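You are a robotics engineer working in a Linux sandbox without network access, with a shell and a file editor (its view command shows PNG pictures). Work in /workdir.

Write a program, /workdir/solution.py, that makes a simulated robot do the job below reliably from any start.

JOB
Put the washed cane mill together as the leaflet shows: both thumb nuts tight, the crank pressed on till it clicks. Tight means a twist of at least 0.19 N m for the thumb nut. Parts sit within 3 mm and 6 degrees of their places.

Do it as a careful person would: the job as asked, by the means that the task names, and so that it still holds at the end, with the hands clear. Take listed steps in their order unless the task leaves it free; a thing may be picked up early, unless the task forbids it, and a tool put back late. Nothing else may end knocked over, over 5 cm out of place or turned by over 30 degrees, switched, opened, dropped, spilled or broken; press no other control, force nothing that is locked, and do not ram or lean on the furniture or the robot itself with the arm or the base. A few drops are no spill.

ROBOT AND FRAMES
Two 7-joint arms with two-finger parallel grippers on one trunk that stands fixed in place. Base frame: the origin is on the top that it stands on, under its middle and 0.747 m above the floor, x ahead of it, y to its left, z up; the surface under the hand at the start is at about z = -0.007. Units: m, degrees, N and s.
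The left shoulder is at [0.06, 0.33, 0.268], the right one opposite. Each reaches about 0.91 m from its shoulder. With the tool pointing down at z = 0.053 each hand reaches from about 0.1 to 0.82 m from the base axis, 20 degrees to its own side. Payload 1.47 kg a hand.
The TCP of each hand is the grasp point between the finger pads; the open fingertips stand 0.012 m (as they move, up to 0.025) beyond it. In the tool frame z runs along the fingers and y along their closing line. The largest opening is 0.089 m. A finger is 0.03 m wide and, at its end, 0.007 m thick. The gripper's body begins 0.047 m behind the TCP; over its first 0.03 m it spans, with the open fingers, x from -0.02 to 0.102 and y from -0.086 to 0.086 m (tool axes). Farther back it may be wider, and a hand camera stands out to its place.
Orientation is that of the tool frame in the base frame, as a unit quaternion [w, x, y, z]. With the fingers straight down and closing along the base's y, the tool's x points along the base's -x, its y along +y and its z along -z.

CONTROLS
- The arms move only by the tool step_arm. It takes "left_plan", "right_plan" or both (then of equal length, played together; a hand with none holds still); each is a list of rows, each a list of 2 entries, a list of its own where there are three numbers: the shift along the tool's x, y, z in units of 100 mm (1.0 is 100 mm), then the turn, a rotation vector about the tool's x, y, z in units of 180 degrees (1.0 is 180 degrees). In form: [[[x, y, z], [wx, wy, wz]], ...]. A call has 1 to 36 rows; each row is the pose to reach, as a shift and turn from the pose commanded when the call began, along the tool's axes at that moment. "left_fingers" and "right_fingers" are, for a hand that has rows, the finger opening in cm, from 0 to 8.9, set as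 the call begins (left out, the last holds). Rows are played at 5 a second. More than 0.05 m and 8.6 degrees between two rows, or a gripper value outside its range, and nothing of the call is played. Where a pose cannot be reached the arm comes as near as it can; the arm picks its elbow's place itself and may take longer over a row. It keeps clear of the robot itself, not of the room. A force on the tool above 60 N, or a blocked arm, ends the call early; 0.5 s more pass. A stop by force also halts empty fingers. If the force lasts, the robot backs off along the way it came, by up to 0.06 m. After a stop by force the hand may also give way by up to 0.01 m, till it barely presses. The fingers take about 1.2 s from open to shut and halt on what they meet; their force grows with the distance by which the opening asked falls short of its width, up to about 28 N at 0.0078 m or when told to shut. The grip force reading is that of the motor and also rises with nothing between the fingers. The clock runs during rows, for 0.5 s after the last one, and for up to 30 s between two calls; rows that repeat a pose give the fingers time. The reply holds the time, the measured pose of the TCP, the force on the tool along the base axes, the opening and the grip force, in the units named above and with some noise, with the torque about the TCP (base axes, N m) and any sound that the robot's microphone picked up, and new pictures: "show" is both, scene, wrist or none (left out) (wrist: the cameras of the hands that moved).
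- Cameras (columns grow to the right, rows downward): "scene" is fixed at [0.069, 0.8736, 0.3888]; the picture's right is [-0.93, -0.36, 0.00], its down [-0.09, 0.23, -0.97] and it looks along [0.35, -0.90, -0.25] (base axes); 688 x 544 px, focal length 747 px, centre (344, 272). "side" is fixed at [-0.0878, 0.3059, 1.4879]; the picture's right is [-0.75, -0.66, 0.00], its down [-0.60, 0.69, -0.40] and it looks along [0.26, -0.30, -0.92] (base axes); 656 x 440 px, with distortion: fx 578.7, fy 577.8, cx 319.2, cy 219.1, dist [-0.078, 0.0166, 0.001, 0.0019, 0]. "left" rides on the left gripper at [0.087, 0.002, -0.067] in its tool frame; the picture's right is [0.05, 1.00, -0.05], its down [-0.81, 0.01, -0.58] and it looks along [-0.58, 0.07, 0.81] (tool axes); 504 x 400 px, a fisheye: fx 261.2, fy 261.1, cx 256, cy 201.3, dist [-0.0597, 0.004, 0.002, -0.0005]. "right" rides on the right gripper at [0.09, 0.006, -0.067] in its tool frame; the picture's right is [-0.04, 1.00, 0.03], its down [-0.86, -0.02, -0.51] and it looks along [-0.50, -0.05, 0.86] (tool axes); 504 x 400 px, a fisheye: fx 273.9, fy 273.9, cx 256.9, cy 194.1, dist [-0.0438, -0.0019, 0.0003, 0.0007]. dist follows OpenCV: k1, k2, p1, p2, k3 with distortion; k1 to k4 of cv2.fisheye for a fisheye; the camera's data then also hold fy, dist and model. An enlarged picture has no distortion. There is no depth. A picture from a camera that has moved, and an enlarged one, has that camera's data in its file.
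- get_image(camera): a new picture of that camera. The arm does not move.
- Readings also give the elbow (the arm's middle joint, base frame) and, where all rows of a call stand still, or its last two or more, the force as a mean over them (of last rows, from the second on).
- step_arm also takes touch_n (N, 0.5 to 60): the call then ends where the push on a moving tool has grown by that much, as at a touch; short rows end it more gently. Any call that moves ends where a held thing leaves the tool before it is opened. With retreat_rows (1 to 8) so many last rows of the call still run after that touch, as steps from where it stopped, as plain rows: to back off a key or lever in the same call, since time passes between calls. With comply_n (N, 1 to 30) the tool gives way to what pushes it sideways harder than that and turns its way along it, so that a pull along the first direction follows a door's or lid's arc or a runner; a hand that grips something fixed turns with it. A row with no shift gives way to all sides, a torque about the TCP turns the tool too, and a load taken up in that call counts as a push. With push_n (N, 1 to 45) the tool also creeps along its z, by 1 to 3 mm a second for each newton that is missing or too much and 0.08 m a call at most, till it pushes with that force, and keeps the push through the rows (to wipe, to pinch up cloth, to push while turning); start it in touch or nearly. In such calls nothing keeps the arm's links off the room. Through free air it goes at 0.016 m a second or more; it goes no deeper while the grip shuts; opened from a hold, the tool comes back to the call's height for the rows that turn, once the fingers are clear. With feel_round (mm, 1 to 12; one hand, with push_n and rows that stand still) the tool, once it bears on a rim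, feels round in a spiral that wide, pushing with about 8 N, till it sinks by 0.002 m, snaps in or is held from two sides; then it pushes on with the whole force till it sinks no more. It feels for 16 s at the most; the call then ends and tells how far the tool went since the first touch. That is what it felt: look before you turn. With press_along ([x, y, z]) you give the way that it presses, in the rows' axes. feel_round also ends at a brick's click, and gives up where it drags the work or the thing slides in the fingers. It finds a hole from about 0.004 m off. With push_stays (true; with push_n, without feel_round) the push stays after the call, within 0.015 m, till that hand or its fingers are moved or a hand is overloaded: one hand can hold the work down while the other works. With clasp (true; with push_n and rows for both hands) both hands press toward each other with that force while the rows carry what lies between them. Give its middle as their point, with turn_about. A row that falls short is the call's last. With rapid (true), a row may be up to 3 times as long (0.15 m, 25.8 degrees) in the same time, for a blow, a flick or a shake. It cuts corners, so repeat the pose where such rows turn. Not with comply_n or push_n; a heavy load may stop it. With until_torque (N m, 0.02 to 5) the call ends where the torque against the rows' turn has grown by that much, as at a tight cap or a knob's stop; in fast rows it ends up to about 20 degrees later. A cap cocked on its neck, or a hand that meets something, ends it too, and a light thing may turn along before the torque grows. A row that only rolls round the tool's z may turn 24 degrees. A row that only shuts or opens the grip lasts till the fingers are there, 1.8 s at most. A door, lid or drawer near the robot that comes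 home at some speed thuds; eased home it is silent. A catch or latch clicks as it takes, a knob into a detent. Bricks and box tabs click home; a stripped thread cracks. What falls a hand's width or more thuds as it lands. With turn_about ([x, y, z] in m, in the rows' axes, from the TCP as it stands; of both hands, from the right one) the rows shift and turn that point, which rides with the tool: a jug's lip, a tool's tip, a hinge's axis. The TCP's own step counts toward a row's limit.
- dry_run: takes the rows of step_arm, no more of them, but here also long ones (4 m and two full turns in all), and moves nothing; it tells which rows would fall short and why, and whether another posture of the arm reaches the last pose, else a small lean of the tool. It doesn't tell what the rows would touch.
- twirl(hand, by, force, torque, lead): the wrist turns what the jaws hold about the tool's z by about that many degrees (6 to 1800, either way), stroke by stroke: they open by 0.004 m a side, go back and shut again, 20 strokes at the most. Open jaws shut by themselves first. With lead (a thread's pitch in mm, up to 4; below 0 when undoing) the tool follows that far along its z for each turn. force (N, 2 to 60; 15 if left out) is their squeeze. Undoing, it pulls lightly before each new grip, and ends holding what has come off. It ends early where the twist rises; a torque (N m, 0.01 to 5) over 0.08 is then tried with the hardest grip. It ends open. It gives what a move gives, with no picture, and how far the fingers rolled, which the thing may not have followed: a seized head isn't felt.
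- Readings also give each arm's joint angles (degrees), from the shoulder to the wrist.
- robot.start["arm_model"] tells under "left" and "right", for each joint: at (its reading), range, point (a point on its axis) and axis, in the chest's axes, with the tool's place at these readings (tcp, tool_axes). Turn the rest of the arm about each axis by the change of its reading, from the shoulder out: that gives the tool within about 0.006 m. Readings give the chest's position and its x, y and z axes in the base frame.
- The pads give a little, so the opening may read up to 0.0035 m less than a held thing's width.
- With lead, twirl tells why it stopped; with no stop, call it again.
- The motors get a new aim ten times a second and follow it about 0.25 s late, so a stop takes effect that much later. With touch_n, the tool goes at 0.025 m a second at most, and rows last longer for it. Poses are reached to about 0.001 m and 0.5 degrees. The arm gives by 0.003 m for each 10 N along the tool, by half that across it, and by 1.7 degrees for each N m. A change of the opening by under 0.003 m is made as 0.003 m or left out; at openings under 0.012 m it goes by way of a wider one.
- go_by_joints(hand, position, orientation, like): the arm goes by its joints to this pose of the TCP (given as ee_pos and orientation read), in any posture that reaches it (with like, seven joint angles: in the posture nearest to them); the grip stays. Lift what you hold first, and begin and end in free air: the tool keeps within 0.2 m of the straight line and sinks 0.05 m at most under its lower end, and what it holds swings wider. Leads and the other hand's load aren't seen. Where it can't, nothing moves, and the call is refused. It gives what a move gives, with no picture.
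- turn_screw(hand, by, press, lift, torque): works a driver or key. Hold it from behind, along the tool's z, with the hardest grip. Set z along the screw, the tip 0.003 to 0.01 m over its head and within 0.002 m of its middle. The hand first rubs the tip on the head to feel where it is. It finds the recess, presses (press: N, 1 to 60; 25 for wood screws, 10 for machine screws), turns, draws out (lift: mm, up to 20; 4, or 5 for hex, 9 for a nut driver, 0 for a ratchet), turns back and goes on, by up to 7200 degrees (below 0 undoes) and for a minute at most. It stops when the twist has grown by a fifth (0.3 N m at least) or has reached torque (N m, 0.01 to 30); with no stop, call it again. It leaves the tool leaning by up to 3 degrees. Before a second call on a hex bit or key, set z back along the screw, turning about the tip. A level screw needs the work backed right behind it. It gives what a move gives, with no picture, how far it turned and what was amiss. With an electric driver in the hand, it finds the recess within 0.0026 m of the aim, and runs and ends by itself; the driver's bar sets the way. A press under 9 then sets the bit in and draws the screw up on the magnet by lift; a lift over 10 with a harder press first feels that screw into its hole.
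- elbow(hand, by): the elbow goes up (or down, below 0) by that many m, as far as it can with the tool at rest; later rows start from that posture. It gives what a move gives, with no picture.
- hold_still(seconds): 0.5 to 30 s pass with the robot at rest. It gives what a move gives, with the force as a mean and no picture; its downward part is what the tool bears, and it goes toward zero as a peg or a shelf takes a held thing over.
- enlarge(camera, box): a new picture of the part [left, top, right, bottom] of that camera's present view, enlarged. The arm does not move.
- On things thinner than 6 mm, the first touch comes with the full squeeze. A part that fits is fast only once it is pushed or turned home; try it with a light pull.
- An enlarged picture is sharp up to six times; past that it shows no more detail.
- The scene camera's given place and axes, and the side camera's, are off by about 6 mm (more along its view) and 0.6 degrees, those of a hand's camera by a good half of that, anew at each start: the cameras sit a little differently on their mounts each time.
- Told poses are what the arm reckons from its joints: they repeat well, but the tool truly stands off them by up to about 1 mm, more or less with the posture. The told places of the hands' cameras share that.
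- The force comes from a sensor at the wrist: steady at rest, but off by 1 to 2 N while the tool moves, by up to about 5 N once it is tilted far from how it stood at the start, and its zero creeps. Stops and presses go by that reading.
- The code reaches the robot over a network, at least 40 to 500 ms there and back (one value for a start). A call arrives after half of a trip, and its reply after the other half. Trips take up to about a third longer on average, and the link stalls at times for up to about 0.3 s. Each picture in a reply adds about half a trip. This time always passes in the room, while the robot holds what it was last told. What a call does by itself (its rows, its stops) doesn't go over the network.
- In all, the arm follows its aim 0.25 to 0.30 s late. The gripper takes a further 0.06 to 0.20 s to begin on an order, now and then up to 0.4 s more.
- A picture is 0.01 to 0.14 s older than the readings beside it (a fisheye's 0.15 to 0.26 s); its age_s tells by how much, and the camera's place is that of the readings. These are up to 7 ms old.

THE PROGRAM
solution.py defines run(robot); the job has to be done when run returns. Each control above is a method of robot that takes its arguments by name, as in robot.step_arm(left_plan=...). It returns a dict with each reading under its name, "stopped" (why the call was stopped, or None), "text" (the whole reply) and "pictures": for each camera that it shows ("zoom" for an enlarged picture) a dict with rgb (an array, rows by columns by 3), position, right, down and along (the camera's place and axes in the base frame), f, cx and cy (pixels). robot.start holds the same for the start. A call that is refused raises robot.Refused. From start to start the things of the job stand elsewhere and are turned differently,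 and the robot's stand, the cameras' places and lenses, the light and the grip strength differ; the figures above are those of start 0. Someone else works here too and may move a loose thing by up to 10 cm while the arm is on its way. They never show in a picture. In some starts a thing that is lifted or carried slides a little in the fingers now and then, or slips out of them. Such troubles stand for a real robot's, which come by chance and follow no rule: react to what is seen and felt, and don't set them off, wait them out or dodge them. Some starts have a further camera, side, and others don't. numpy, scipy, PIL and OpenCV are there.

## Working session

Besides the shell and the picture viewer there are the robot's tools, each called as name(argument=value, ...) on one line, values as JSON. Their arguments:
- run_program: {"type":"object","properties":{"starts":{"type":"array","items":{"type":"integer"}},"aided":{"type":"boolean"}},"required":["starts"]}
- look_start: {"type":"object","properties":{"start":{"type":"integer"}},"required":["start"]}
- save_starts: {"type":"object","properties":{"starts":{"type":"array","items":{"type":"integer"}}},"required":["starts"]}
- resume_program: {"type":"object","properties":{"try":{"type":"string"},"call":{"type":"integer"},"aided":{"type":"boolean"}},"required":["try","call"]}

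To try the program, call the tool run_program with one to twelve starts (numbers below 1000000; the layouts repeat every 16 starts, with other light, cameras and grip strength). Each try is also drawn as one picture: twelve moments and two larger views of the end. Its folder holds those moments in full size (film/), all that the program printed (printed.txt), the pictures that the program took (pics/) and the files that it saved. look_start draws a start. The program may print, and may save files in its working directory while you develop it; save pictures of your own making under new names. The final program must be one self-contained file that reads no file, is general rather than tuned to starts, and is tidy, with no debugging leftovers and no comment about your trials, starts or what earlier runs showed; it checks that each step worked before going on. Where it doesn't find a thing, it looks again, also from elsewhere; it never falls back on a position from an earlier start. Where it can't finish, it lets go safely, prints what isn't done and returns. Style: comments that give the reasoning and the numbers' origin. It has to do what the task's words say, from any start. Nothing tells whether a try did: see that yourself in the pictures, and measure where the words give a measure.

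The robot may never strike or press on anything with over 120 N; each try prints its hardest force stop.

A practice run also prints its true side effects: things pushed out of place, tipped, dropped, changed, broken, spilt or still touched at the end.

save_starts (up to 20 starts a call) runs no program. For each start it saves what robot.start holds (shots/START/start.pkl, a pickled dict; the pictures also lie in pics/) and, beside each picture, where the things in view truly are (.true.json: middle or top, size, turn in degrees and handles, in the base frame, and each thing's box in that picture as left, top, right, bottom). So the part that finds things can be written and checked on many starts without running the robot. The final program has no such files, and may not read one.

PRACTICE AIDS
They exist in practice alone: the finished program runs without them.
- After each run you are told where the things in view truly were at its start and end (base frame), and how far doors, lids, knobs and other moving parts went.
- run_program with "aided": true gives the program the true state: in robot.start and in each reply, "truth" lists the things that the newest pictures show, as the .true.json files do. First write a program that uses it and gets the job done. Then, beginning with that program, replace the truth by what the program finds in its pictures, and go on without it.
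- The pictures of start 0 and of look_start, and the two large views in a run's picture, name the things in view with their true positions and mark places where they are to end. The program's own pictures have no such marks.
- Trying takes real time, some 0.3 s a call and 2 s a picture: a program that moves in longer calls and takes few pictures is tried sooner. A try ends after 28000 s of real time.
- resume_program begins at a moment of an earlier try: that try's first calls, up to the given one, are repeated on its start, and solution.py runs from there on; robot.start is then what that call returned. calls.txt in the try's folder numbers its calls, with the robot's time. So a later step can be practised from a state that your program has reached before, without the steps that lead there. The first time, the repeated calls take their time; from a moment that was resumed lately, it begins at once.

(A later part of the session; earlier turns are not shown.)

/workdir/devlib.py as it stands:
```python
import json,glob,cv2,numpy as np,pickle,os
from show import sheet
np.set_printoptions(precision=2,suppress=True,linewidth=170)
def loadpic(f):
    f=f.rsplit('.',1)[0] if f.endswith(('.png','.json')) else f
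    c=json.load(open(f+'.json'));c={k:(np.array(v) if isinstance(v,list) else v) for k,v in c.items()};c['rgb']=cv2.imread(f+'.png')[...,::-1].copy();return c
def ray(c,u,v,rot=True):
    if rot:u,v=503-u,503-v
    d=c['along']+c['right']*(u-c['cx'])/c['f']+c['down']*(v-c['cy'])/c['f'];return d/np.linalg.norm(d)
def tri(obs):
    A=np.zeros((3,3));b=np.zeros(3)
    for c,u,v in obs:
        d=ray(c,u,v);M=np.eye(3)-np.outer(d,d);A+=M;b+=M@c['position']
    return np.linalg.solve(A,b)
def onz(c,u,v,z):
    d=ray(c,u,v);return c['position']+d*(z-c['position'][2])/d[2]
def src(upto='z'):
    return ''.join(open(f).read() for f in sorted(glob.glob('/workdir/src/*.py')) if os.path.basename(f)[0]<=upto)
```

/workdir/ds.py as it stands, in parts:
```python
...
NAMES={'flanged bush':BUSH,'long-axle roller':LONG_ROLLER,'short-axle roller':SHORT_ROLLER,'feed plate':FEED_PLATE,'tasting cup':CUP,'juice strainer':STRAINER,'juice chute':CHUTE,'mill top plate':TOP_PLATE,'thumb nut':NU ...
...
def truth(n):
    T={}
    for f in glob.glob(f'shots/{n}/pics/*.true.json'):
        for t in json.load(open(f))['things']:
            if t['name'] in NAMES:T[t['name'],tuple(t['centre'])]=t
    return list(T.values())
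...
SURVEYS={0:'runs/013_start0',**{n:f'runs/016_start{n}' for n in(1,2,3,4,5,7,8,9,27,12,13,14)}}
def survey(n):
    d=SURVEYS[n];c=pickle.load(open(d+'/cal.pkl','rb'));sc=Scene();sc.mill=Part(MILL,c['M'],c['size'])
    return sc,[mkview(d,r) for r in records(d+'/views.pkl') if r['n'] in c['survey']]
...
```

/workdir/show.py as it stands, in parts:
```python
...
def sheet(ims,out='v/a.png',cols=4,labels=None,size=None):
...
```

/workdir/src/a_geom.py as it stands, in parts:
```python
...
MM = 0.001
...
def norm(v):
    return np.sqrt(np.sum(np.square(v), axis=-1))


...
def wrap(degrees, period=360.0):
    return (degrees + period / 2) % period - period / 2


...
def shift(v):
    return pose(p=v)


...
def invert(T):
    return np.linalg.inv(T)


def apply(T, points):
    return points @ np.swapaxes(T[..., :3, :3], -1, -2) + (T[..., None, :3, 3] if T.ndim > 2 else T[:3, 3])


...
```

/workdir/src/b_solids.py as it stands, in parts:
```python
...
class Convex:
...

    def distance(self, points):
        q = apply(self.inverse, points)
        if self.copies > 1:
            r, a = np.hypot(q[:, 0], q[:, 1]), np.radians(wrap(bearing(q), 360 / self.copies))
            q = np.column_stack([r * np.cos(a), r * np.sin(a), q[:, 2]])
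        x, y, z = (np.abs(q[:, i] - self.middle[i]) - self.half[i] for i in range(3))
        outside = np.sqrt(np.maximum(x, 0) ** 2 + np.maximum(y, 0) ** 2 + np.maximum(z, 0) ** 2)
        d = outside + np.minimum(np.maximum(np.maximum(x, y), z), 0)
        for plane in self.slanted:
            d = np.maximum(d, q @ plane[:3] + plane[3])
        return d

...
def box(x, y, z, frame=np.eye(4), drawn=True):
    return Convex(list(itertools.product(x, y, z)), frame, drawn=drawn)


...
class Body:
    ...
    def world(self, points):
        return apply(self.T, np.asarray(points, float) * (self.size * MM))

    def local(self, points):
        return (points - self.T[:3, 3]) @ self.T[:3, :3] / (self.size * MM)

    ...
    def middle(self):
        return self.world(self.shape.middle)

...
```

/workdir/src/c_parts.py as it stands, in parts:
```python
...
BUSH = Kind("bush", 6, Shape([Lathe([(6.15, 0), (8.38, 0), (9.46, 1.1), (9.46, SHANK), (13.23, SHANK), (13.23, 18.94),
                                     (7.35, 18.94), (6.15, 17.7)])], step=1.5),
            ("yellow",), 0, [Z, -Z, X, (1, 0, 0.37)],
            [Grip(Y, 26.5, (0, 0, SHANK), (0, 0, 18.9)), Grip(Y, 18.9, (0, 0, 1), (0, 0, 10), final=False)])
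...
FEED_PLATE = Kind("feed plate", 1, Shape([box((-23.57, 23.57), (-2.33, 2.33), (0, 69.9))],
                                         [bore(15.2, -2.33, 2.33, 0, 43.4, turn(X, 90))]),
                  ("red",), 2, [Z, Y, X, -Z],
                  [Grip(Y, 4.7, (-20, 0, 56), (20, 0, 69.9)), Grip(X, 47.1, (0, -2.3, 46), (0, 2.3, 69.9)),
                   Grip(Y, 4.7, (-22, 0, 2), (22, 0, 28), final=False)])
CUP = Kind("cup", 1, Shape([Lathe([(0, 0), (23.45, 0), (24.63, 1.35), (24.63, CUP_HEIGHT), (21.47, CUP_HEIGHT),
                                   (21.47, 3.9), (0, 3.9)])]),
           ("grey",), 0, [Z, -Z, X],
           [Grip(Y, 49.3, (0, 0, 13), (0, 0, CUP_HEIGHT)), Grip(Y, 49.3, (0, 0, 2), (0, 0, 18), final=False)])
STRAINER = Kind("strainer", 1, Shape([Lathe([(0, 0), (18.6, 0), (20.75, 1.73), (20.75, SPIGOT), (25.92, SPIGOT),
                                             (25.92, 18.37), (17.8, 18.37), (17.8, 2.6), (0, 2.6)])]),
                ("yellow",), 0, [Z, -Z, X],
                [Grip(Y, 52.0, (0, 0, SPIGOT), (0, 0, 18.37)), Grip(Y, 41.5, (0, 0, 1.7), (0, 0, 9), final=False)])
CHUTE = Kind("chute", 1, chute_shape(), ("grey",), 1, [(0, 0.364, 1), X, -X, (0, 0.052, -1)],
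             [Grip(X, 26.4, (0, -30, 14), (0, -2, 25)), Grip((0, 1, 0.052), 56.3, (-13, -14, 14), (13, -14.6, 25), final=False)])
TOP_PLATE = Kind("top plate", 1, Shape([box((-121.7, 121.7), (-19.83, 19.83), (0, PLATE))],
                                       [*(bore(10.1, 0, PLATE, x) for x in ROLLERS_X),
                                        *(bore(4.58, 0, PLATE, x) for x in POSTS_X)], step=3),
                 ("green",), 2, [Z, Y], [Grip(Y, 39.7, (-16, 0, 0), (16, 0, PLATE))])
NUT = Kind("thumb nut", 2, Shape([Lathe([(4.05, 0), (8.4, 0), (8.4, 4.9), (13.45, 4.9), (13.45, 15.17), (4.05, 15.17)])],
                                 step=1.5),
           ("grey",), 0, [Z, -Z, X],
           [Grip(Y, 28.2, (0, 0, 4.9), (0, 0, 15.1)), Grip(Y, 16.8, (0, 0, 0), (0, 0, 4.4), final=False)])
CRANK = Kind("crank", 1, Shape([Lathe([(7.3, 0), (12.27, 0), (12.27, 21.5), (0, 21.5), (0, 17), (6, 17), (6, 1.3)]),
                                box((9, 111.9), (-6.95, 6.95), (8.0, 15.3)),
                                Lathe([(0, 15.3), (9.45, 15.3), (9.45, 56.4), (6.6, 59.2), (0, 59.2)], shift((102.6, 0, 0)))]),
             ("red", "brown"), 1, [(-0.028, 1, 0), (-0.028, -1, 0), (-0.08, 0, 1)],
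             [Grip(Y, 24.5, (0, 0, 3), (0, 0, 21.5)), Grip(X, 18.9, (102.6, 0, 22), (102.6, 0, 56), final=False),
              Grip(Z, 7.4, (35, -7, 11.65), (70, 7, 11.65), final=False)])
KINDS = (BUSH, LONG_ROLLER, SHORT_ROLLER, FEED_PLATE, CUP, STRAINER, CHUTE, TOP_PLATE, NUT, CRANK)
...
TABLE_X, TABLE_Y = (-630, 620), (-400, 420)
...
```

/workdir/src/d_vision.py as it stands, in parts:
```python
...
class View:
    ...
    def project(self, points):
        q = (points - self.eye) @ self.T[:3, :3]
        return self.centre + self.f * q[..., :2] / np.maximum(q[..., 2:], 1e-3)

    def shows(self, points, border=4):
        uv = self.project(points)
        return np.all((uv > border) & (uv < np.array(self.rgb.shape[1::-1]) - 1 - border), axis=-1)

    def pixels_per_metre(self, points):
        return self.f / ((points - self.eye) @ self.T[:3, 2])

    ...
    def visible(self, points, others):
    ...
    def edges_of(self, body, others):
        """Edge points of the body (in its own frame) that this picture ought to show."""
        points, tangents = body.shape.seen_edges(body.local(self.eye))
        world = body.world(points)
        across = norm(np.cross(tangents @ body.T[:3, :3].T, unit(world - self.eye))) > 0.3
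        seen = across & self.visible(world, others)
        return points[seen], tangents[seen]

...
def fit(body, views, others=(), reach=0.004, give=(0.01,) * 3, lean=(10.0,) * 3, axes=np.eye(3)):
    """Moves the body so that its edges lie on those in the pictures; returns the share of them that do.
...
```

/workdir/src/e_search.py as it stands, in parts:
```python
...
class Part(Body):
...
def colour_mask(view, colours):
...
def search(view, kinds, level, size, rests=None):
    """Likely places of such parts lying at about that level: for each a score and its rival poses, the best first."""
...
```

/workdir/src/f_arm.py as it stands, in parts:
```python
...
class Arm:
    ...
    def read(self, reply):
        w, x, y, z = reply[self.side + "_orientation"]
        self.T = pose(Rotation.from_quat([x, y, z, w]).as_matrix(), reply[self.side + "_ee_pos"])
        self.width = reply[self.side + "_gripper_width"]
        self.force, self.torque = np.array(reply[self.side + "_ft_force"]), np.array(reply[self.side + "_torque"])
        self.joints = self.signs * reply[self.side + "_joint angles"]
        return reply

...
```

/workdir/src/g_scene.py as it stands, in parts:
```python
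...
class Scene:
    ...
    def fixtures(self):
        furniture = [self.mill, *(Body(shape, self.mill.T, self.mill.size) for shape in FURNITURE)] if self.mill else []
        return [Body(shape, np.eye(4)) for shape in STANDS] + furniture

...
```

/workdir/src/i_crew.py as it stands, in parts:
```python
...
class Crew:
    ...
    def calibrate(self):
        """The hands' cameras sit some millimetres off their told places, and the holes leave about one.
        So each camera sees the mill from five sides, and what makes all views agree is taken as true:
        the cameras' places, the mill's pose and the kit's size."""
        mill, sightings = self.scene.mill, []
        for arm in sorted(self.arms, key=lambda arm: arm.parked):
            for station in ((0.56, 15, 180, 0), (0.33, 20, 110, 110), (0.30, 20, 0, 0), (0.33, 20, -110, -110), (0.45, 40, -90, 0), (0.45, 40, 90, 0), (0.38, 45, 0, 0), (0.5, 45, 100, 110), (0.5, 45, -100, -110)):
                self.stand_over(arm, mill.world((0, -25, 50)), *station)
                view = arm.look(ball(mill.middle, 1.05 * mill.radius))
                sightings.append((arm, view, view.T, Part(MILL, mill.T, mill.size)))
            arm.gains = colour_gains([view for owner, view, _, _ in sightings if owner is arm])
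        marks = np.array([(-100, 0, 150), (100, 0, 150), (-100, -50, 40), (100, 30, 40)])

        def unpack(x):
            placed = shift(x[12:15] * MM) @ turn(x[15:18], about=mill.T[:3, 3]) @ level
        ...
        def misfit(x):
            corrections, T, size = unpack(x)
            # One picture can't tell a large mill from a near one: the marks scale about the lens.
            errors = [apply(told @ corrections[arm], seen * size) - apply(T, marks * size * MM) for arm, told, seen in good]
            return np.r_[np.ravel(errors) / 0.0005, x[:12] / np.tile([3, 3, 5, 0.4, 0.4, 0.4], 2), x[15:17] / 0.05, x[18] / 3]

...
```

View /workdir/v/a.png

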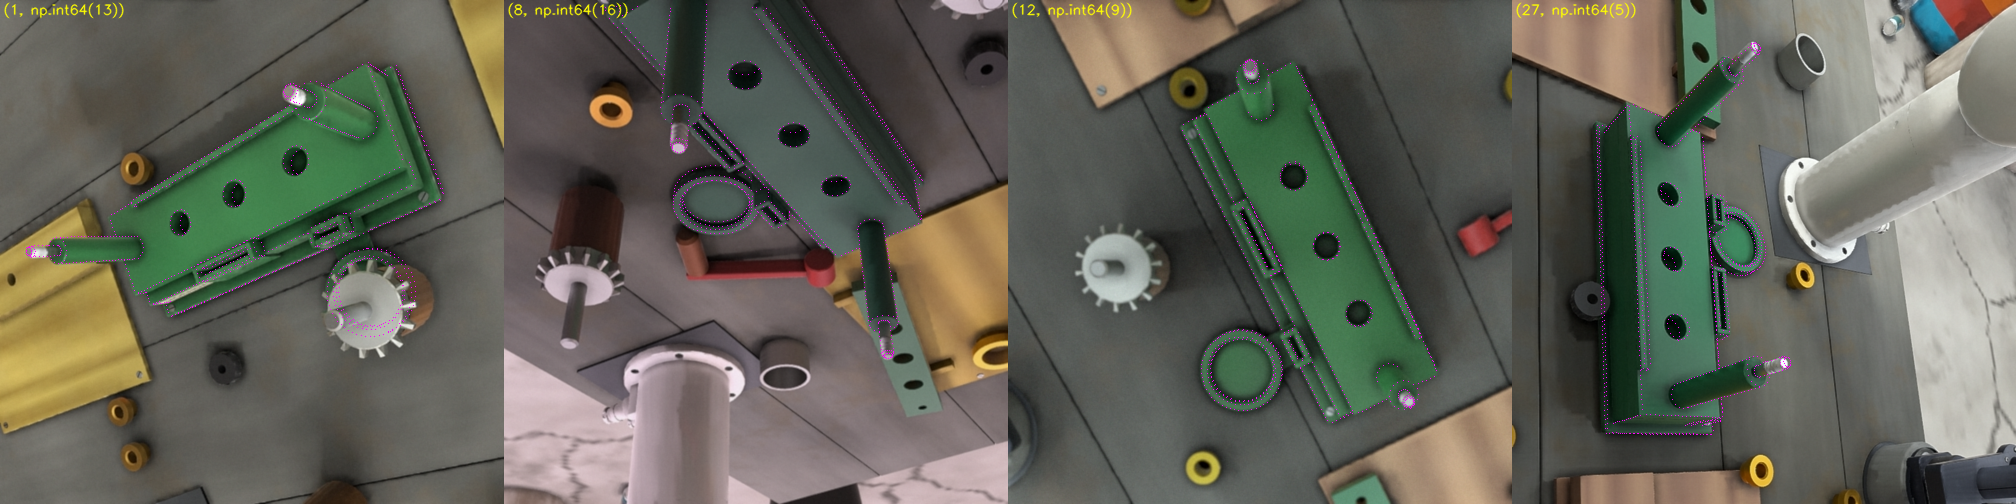

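```bash
cd /workdir && export OPENBLAS_NUM_THREADS=1 && python3 - <<'E'
s=open('src/i_crew.py').read()
s=s.replace("for station in ((0.56, 15, 180, 0), (0.33, 20, 110, 110), (0.30, 20, 0, 0), (0.33, 20, -110, -110), (0.45, 40, -90, 0), (0.45, 40, 90, 0), (0.38, 45, 0, 0), (0.5, 45, 100, 110), (0.5, 45, -100, -110)):",
"for station in ((0.52, 10, 180, 0), (0.33, 20, 110, 110), (0.48, 45, 100, 110), (0.38, 45, 0, 0),\n                            (0.30, 20, 0, 0), (0.48, 45, -100, -110), (0.33, 20, -110, -110)):")
s=s.replace("from five sides","from seven sides")
s=s.replace('''            errors = [apply(told @ corrections[arm], seen * size) - apply(T, marks * size * MM) for arm, told, seen in good]
            return np.r_[np.ravel(errors) / 0.0005, x[:12]''','''            errors = [seen * size - apply(invert(told @ corrections[arm]) @ T, marks * size * MM) for arm, told, seen in good]
            return np.r_[np.ravel(np.divide(errors, (0.0004, 0.0004, 0.0008))), x[:12]''')
open('src/i_crew.py','w').write(s)
s=open('src/c_parts.py').read()
s=s.replace("box((-121.7, 121.7), (-19.83, 19.83)","box((-121.2, 121.2), (-19.8, 19.8)")
open('src/c_parts.py','w').write(s)
s=open('src/b_solids.py').read()
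s=s.replace('''    def distance(self, points):
        d = self.solids[0].distance(points)''','''    @functools.cached_property
    def core(self):
        """Points spread through the inside."""
        points = np.random.default_rng(0).uniform(self.low, self.high, (4000, 3))
        return points[self.distance(points) < -0.5][:200]

    def distance(self, points):
        d = self.solids[0].distance(points)''')
open('src/b_solids.py','w').write(s)
s=open('src/g_scene.py').read()
s=s.rstrip()+'''

    def lay_down(self, part, eye):
        """One picture hardly tells how far off a small part is: slide it along the line of sight till it rests."""
        ray = (eye - part.middle) / (eye - part.middle)[2]
        hull = part.world(part.shape.hull[::3])
        near = [body for body in self.fixtures() if body.distance(hull).min() < 0.03]
        for lift in self.level - hull[:, 2].min() + np.arange(0, 0.055, 0.001):
            if all(body.distance(hull + lift * ray).min() > -0.0015 for body in near):
                part.T = shift(lift * ray) @ part.T
                return True
        return False


'''
open('src/g_scene.py','w').write(s)
E
cat > t_det.py <<'E'
from ds import *
def feats(n):
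    sc,V=survey(n);t=truth(n);out=[];t0=time.process_time();ts=0
    for vi,v in enumerate(V):
        t1=time.process_time();P=search(v,KINDS,sc.level+.003,sc.mill.size);ts+=time.process_time()-t1
        for score,rivals in P:
            if score<.4: continue
            q=sc.mill.local(rivals[0].middle)
            if not(TABLE_X[0]<q[0]<TABLE_X[1] and TABLE_Y[0]<q[1]<TABLE_Y[1]):continue
            best=None
            for p in rivals[:4]:
                if not sc.lay_down(p,v.eye):continue
                fit(p,[v],sc.fixtures(),reach=.004,give=(.006,.006,.003),lean=(5,5,10))
                if best is None or p.support>best.support:best=p
            if best is None or best.support<.3:continue
            p=best;core=p.world(p.shape.core);vis=v.visible(core,sc.fixtures());uv=v.project(core[vis]).round().astype(int)
            col=colour_mask(v,p.kind.colours)[uv[:,1],uv[:,0]].mean() if vis.any() else 0
            rgb=np.median(v.rgb[uv[:,1],uv[:,0]]*v.gains,axis=0) if vis.any() else np.zeros(3)
            d=[(norm(p.middle[:2]-x['centre'][:2]),i) for i,x in enumerate(t) if NAMES[x['name']] is p.kind]
            out.append(dict(n=n,vi=vi,kind=p.kind.name,score=score,sup=p.support,seen=p.seen,vis=vis.mean(),col=col,rgb=rgb,T=p.T,err=min(d)[0] if d else 9,ti=min(d)[1] if d else -1))
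    print(n,len(out),'cpu',time.process_time()-t0,ts,flush=True);return out
if __name__=='__main__':
    from multiprocessing import Pool
    pickle.dump(sum(Pool(2).map(feats,list(SURVEYS),1),[]),open('det.pkl','wb'))
E
time python3 t_det.py
```

```text
1 451 cpu 38.843784581 9.755269212000002
0 478 cpu 45.759039701 9.509493412999985
2 480 cpu 44.56904453399999 8.672403274000011
3 515 cpu 52.296415075000006 8.932608664999975
4 422 cpu 35.001515477 8.120116772999964
5 529 cpu 44.921443546999996 8.802376617000007
7 459 cpu 42.852071939 8.24449853500009
8 403 cpu 37.15657904699998 7.836028588999994
9 361 cpu 38.556607026999984 7.918877557999963
27 414 cpu 39.293778696000004 8.550591192000041
12 383 cpu 41.44928133799999 8.799137808999973
13 456 cpu 43.63456434599999 8.614405394999864
14 391 cpu 46.31248980500001 8.256154850000001
real	4m51.815s
user	9m13.187s
sys	0m0.862s
```

```bash
cd /workdir && export OPENBLAS_NUM_THREADS=1 && cat > t_det2.py <<'E'
from ds import *
D=pickle.load(open('det.pkl','rb'))
TR={n:truth(n) for n in SURVEYS}
print({n:len(t) for n,t in TR.items()})
for k in KINDS:
    K=[d for d in D if d['kind']==k.name and d['vis']>.5];pos=[];miss=[]
    q=lambda d:d['sup']*d['score']*min(d['col']/.7,1)
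    for n in SURVEYS:
        if k is CRANK:
            b=max((d for d in K if d['n']==n),key=q);pos.append(b)
            for d in K:
                if d['n']==n:d['err']=norm(d['T'][:3,3]-b['T'][:3,3])
        for i,t in enumerate(TR[n]):
            if NAMES[t['name']] is k:
                c=[d for d in K if d['n']==n and d['ti']==i and d['err']<.008]
                (pos.append(max(c,key=q)) if c else miss.append((n,t['centre'])))
    neg=sorted((d for d in K if d['err']>.03),key=q)[::-1]
    f=lambda d:f"{d['n']}:{d['score']:.2f}/{d['sup']:.2f}/{d['col']:.1f}"
    print(k.name,'miss',miss,'err',np.percentile([d['err']*1e3 for d in pos],[50,100]));print('  +',*[f(d) for d in sorted(pos,key=q)[:5]]);print('  -',*[f(d) for d in neg[:5]])
E
python3 t_det2.py
```

```text
{0: 16, 1: 16, 2: 16, 3: 16, 4: 16, 5: 16, 7: 16, 8: 16, 9: 16, 27: 16, 12: 16, 13: 16, 14: 16}
bush miss [(27, [0.119, -0.238, 0.01])] err [0.94 6.13]
  + 5:0.79/0.72/1.0 14:0.85/0.84/1.0 2:0.96/0.74/1.0 13:0.87/0.86/1.0 0:0.97/0.78/1.0
  - 7:0.87/0.88/0.9 7:0.89/0.82/1.0 7:0.91/0.77/1.0 7:0.86/0.80/1.0 5:0.90/0.76/1.0
long-axle roller miss [] err [1.43 2.87]
  + 8:0.55/0.40/1.0 3:0.57/0.49/1.0 14:0.44/0.69/1.0 27:0.61/0.57/1.0 2:0.62/0.56/1.0
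  - 5:0.82/0.76/1.0 5:0.82/0.75/1.0 5:0.79/0.75/1.0 12:0.78/0.74/1.0 3:0.81/0.71/1.0
short-axle roller miss [] err [1.19 3.63]
  + 14:0.60/0.41/1.0 13:0.57/0.48/1.0 8:0.63/0.44/1.0 27:0.61/0.46/1.0 0:0.58/0.48/1.0
  - 9:0.84/0.74/1.0 9:0.82/0.73/1.0 9:0.84/0.71/1.0 7:0.81/0.72/1.0 5:0.80/0.73/1.0
feed plate miss [] err [0.91 1.57]
  + 4:0.97/0.93/0.4 3:0.94/0.93/0.5 12:0.88/0.84/1.0 1:0.89/0.88/1.0 27:0.96/0.94/0.6
  - 4:0.95/0.82/1.0 4:0.95/0.78/1.0 7:0.95/0.75/1.0 7:0.95/0.75/1.0 7:0.94/0.75/1.0
cup miss [] err [0.7 1.7]
  + 4:0.85/0.88/0.8 5:0.96/0.78/1.0 8:0.93/0.82/1.0 7:0.83/0.93/0.8 27:0.94/0.84/1.0
  - 5:0.94/0.95/0.8 5:0.94/0.92/0.7 5:0.94/0.86/0.8 7:0.93/0.86/0.7 8:0.91/0.86/1.0
strainer miss [] err [0.76 1.19]
  + 5:0.92/0.90/0.8 12:0.95/0.92/0.8 1:0.97/0.91/0.9 13:0.96/0.93/0.9 3:0.95/0.95/0.9
  - 7:0.93/0.90/1.0 7:0.93/0.80/1.0 7:0.92/0.78/0.9 8:0.89/0.77/1.0 0:0.90/0.71/1.0
chute miss [(2, [0.182, -0.109, 0.006]), (13, [0.168, -0.175, 0.006])] err [1.44 4.99]
  + 27:0.92/0.89/1.0 1:0.90/0.92/0.9 4:0.93/0.94/1.0 3:0.96/0.91/1.0 5:0.90/0.98/1.0
  - 14:0.83/0.87/0.9 3:0.86/0.81/0.7 0:0.86/0.81/0.9 12:0.83/0.85/0.8 13:0.84/0.83/0.8
top plate miss [] err [0.5 1.9]
  + 1:0.66/0.94/1.0 12:0.81/0.80/1.0 4:0.77/0.94/1.0 27:0.84/0.90/1.0 8:0.83/0.93/1.0
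  - 1:0.89/0.93/0.9 1:0.90/0.78/0.9 2:0.93/0.74/0.9 12:0.84/0.80/0.9 13:0.88/0.75/0.9
thumb nut miss [] err [1.17 4.55]
  + 13:0.86/0.65/1.0 14:0.91/0.65/1.0 0:0.92/0.68/1.0 2:0.85/0.76/1.0 1:0.81/0.80/1.0
  - 13:0.91/0.85/0.7 3:0.82/0.87/1.0 27:0.79/0.89/1.0 8:0.80/0.91/0.7 27:0.85/0.81/1.0
crank miss [] err [0. 0.]
  + 9:0.79/0.80/1.0 12:0.92/0.75/1.0 8:0.84/0.89/1.0 5:0.89/0.86/1.0 27:0.82/0.96/1.0
  - 2:0.67/0.66/1.0 2:0.69/0.63/1.0 12:0.75/0.57/0.9 27:0.62/0.67/0.9 3:0.72/0.55/0.9
```

```bash
cd /workdir && export OPENBLAS_NUM_THREADS=1 && cat > t_det3.py <<'E'
from ds import *
D=pickle.load(open('det.pkl','rb'));TR={n:truth(n) for n in SURVEYS}
import functools
sv=functools.lru_cache(13)(survey)
def crop(d,draw=True):
    sc,V=sv(d['n']);v=V[d['vi']];k=[k for k in KINDS if k.name==d['kind']][0];p=Part(k,d['T'],sc.mill.size)
    u=v.project(p.middle);r=p.radius*v.pixels_per_metre(p.middle)*1.5;s=80/r
    im=cv2.warpAffine(v.rgb,np.array([[s,0,80-s*u[0]],[0,s,80-s*u[1]]]),(160,160))
    if draw:
        for w in (v.project(p.world(v.edges_of(p,[])[0][::2]))-u)*s+80: im[int(w[1]+.5),int(w[0]+.5)]=(255,0,255)
    return im
if __name__=='__main__':
  q=lambda d:d['sup']*d['score']*min(d['col']/.7,1);ims=[];lab=[]
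  for k in (BUSH,FEED_PLATE,CUP,STRAINER,CHUTE,NUT,TOP_PLATE):
    K=sorted((d for d in D if d['kind']==k.name and d['vis']>.5 and min(norm(Part(k,d['T'],1).middle[:2]-t['centre'][:2]) for t in TR[d['n']])>.04),key=q)[::-1];S=[]
    for d in K:
        if sum(e['n']==d['n'] for e in S)<1:S.append(d)
    for d in S[:10]: ims.append(crop(d));lab.append(f"{d['n']} {q(d):.2f}")
    while len(ims)%10:ims.append(ims[0]*0);lab.append('')
  for n,k,c in ((27,BUSH,[0.119, -0.238, 0.01]),(2,CHUTE,[0.182, -0.109, 0.006]),(13,CHUTE,[0.168, -0.175, 0.006])):
    for vi,v in enumerate(sv(n)[1]):
        if v.shows(np.array(c),10): ims.append(crop(dict(n=n,vi=vi,kind=k.name,T=shift(c)),False));lab.append(f'miss {n} {vi}')
  sheet(ims,cols=10,labels=lab)
E
python3 t_det3.py
```

```text
(no output)
```

View /workdir/v/a.png

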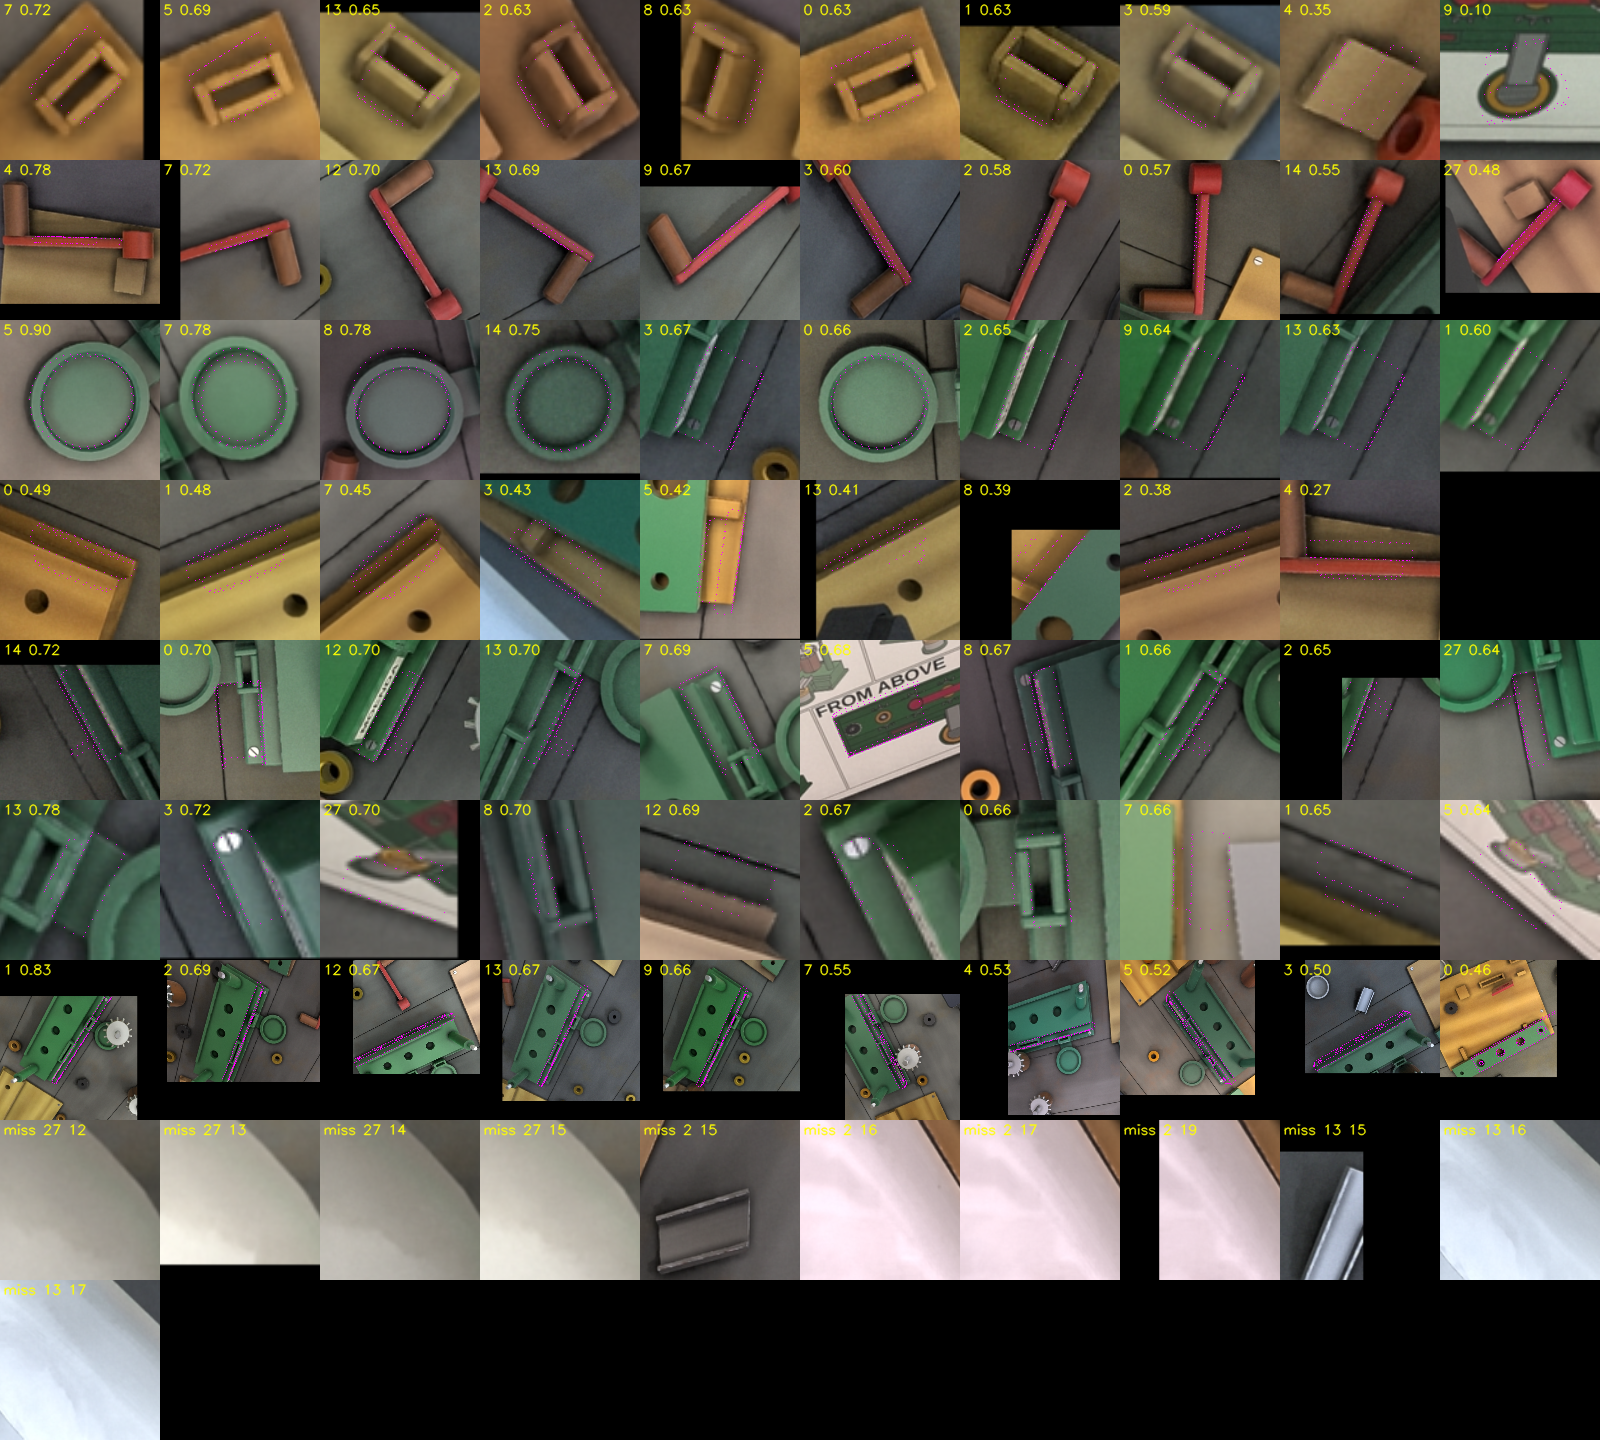

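```bash
cd /workdir && export OPENBLAS_NUM_THREADS=1 && python3 - <<'E'
from ds import *
D=pickle.load(open('det.pkl','rb'))
for k in KINDS:
    P=np.array([d['rgb'] for d in D if d['kind']==k.name and d['vis']>.8 and (d['err']<.004 or k is CRANK) and d['sup']>.72],np.float32)
    if not len(P):continue
    h=cv2.cvtColor(P[None]+4,cv2.COLOR_RGB2HSV)[0];h[:,0]=wrap(h[:,0]-100)+100
    print(k.name,len(P),*np.percentile(h,[0,10,50,90,100],axis=0).T)
E
```

```text
bush 249 [31.94 35.36 39.37 46.24 62.85] [0.28 0.6  0.68 0.78 0.82] [ 74.16  97.72 136.62 212.83 260.88]
long-axle roller 12 [  1.71 196.3  215.53 231.43 232.23] [0.01 0.02 0.03 0.05 0.07] [ 92.37 120.96 181.46 196.72 198.91]
short-axle roller 19 [ -1.27  22.24 204.38 240.12 250.65] [0.01 0.02 0.03 0.12 0.36] [ 94.72 126.7  154.17 180.21 201.45]
feed plate 35 [-3.32  2.82 12.23 17.17 19.43] [0.48 0.51 0.59 0.76 0.87] [ 80.37 105.07 131.73 163.04 177.96]
cup 35 [-64.86  -1.78 208.36 235.82 258.1 ] [0.01 0.02 0.04 0.08 0.23] [ 71.64  96.19 144.62 209.25 268.4 ]
strainer 38 [41.61 41.91 46.71 50.79 68.94] [0.34 0.51 0.7  0.8  0.94] [117.03 176.81 225.65 253.94 269.62]
chute 28 [ -5.59  47.16 224.88 247.09 274.71] [0.01 0.03 0.05 0.08 0.1 ] [ 66.11 109.75 170.7  217.43 260.33]
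top plate 25 [134.06 140.45 146.44 154.59 161.24] [0.27 0.3  0.38 0.49 0.51] [ 92.09  96.88 128.7  162.58 206.06]
thumb nut 52 [187.47 220.01 231.49 252.16 275.99] [0.02 0.04 0.06 0.08 0.09] [ 39.58  51.97  69.44  88.57 115.85]
crank 28 [-6.01  2.79 11.12 16.06 17.24] [0.45 0.46 0.54 0.61 0.63] [102.97 111.4  129.93 145.63 169.8 ]
```

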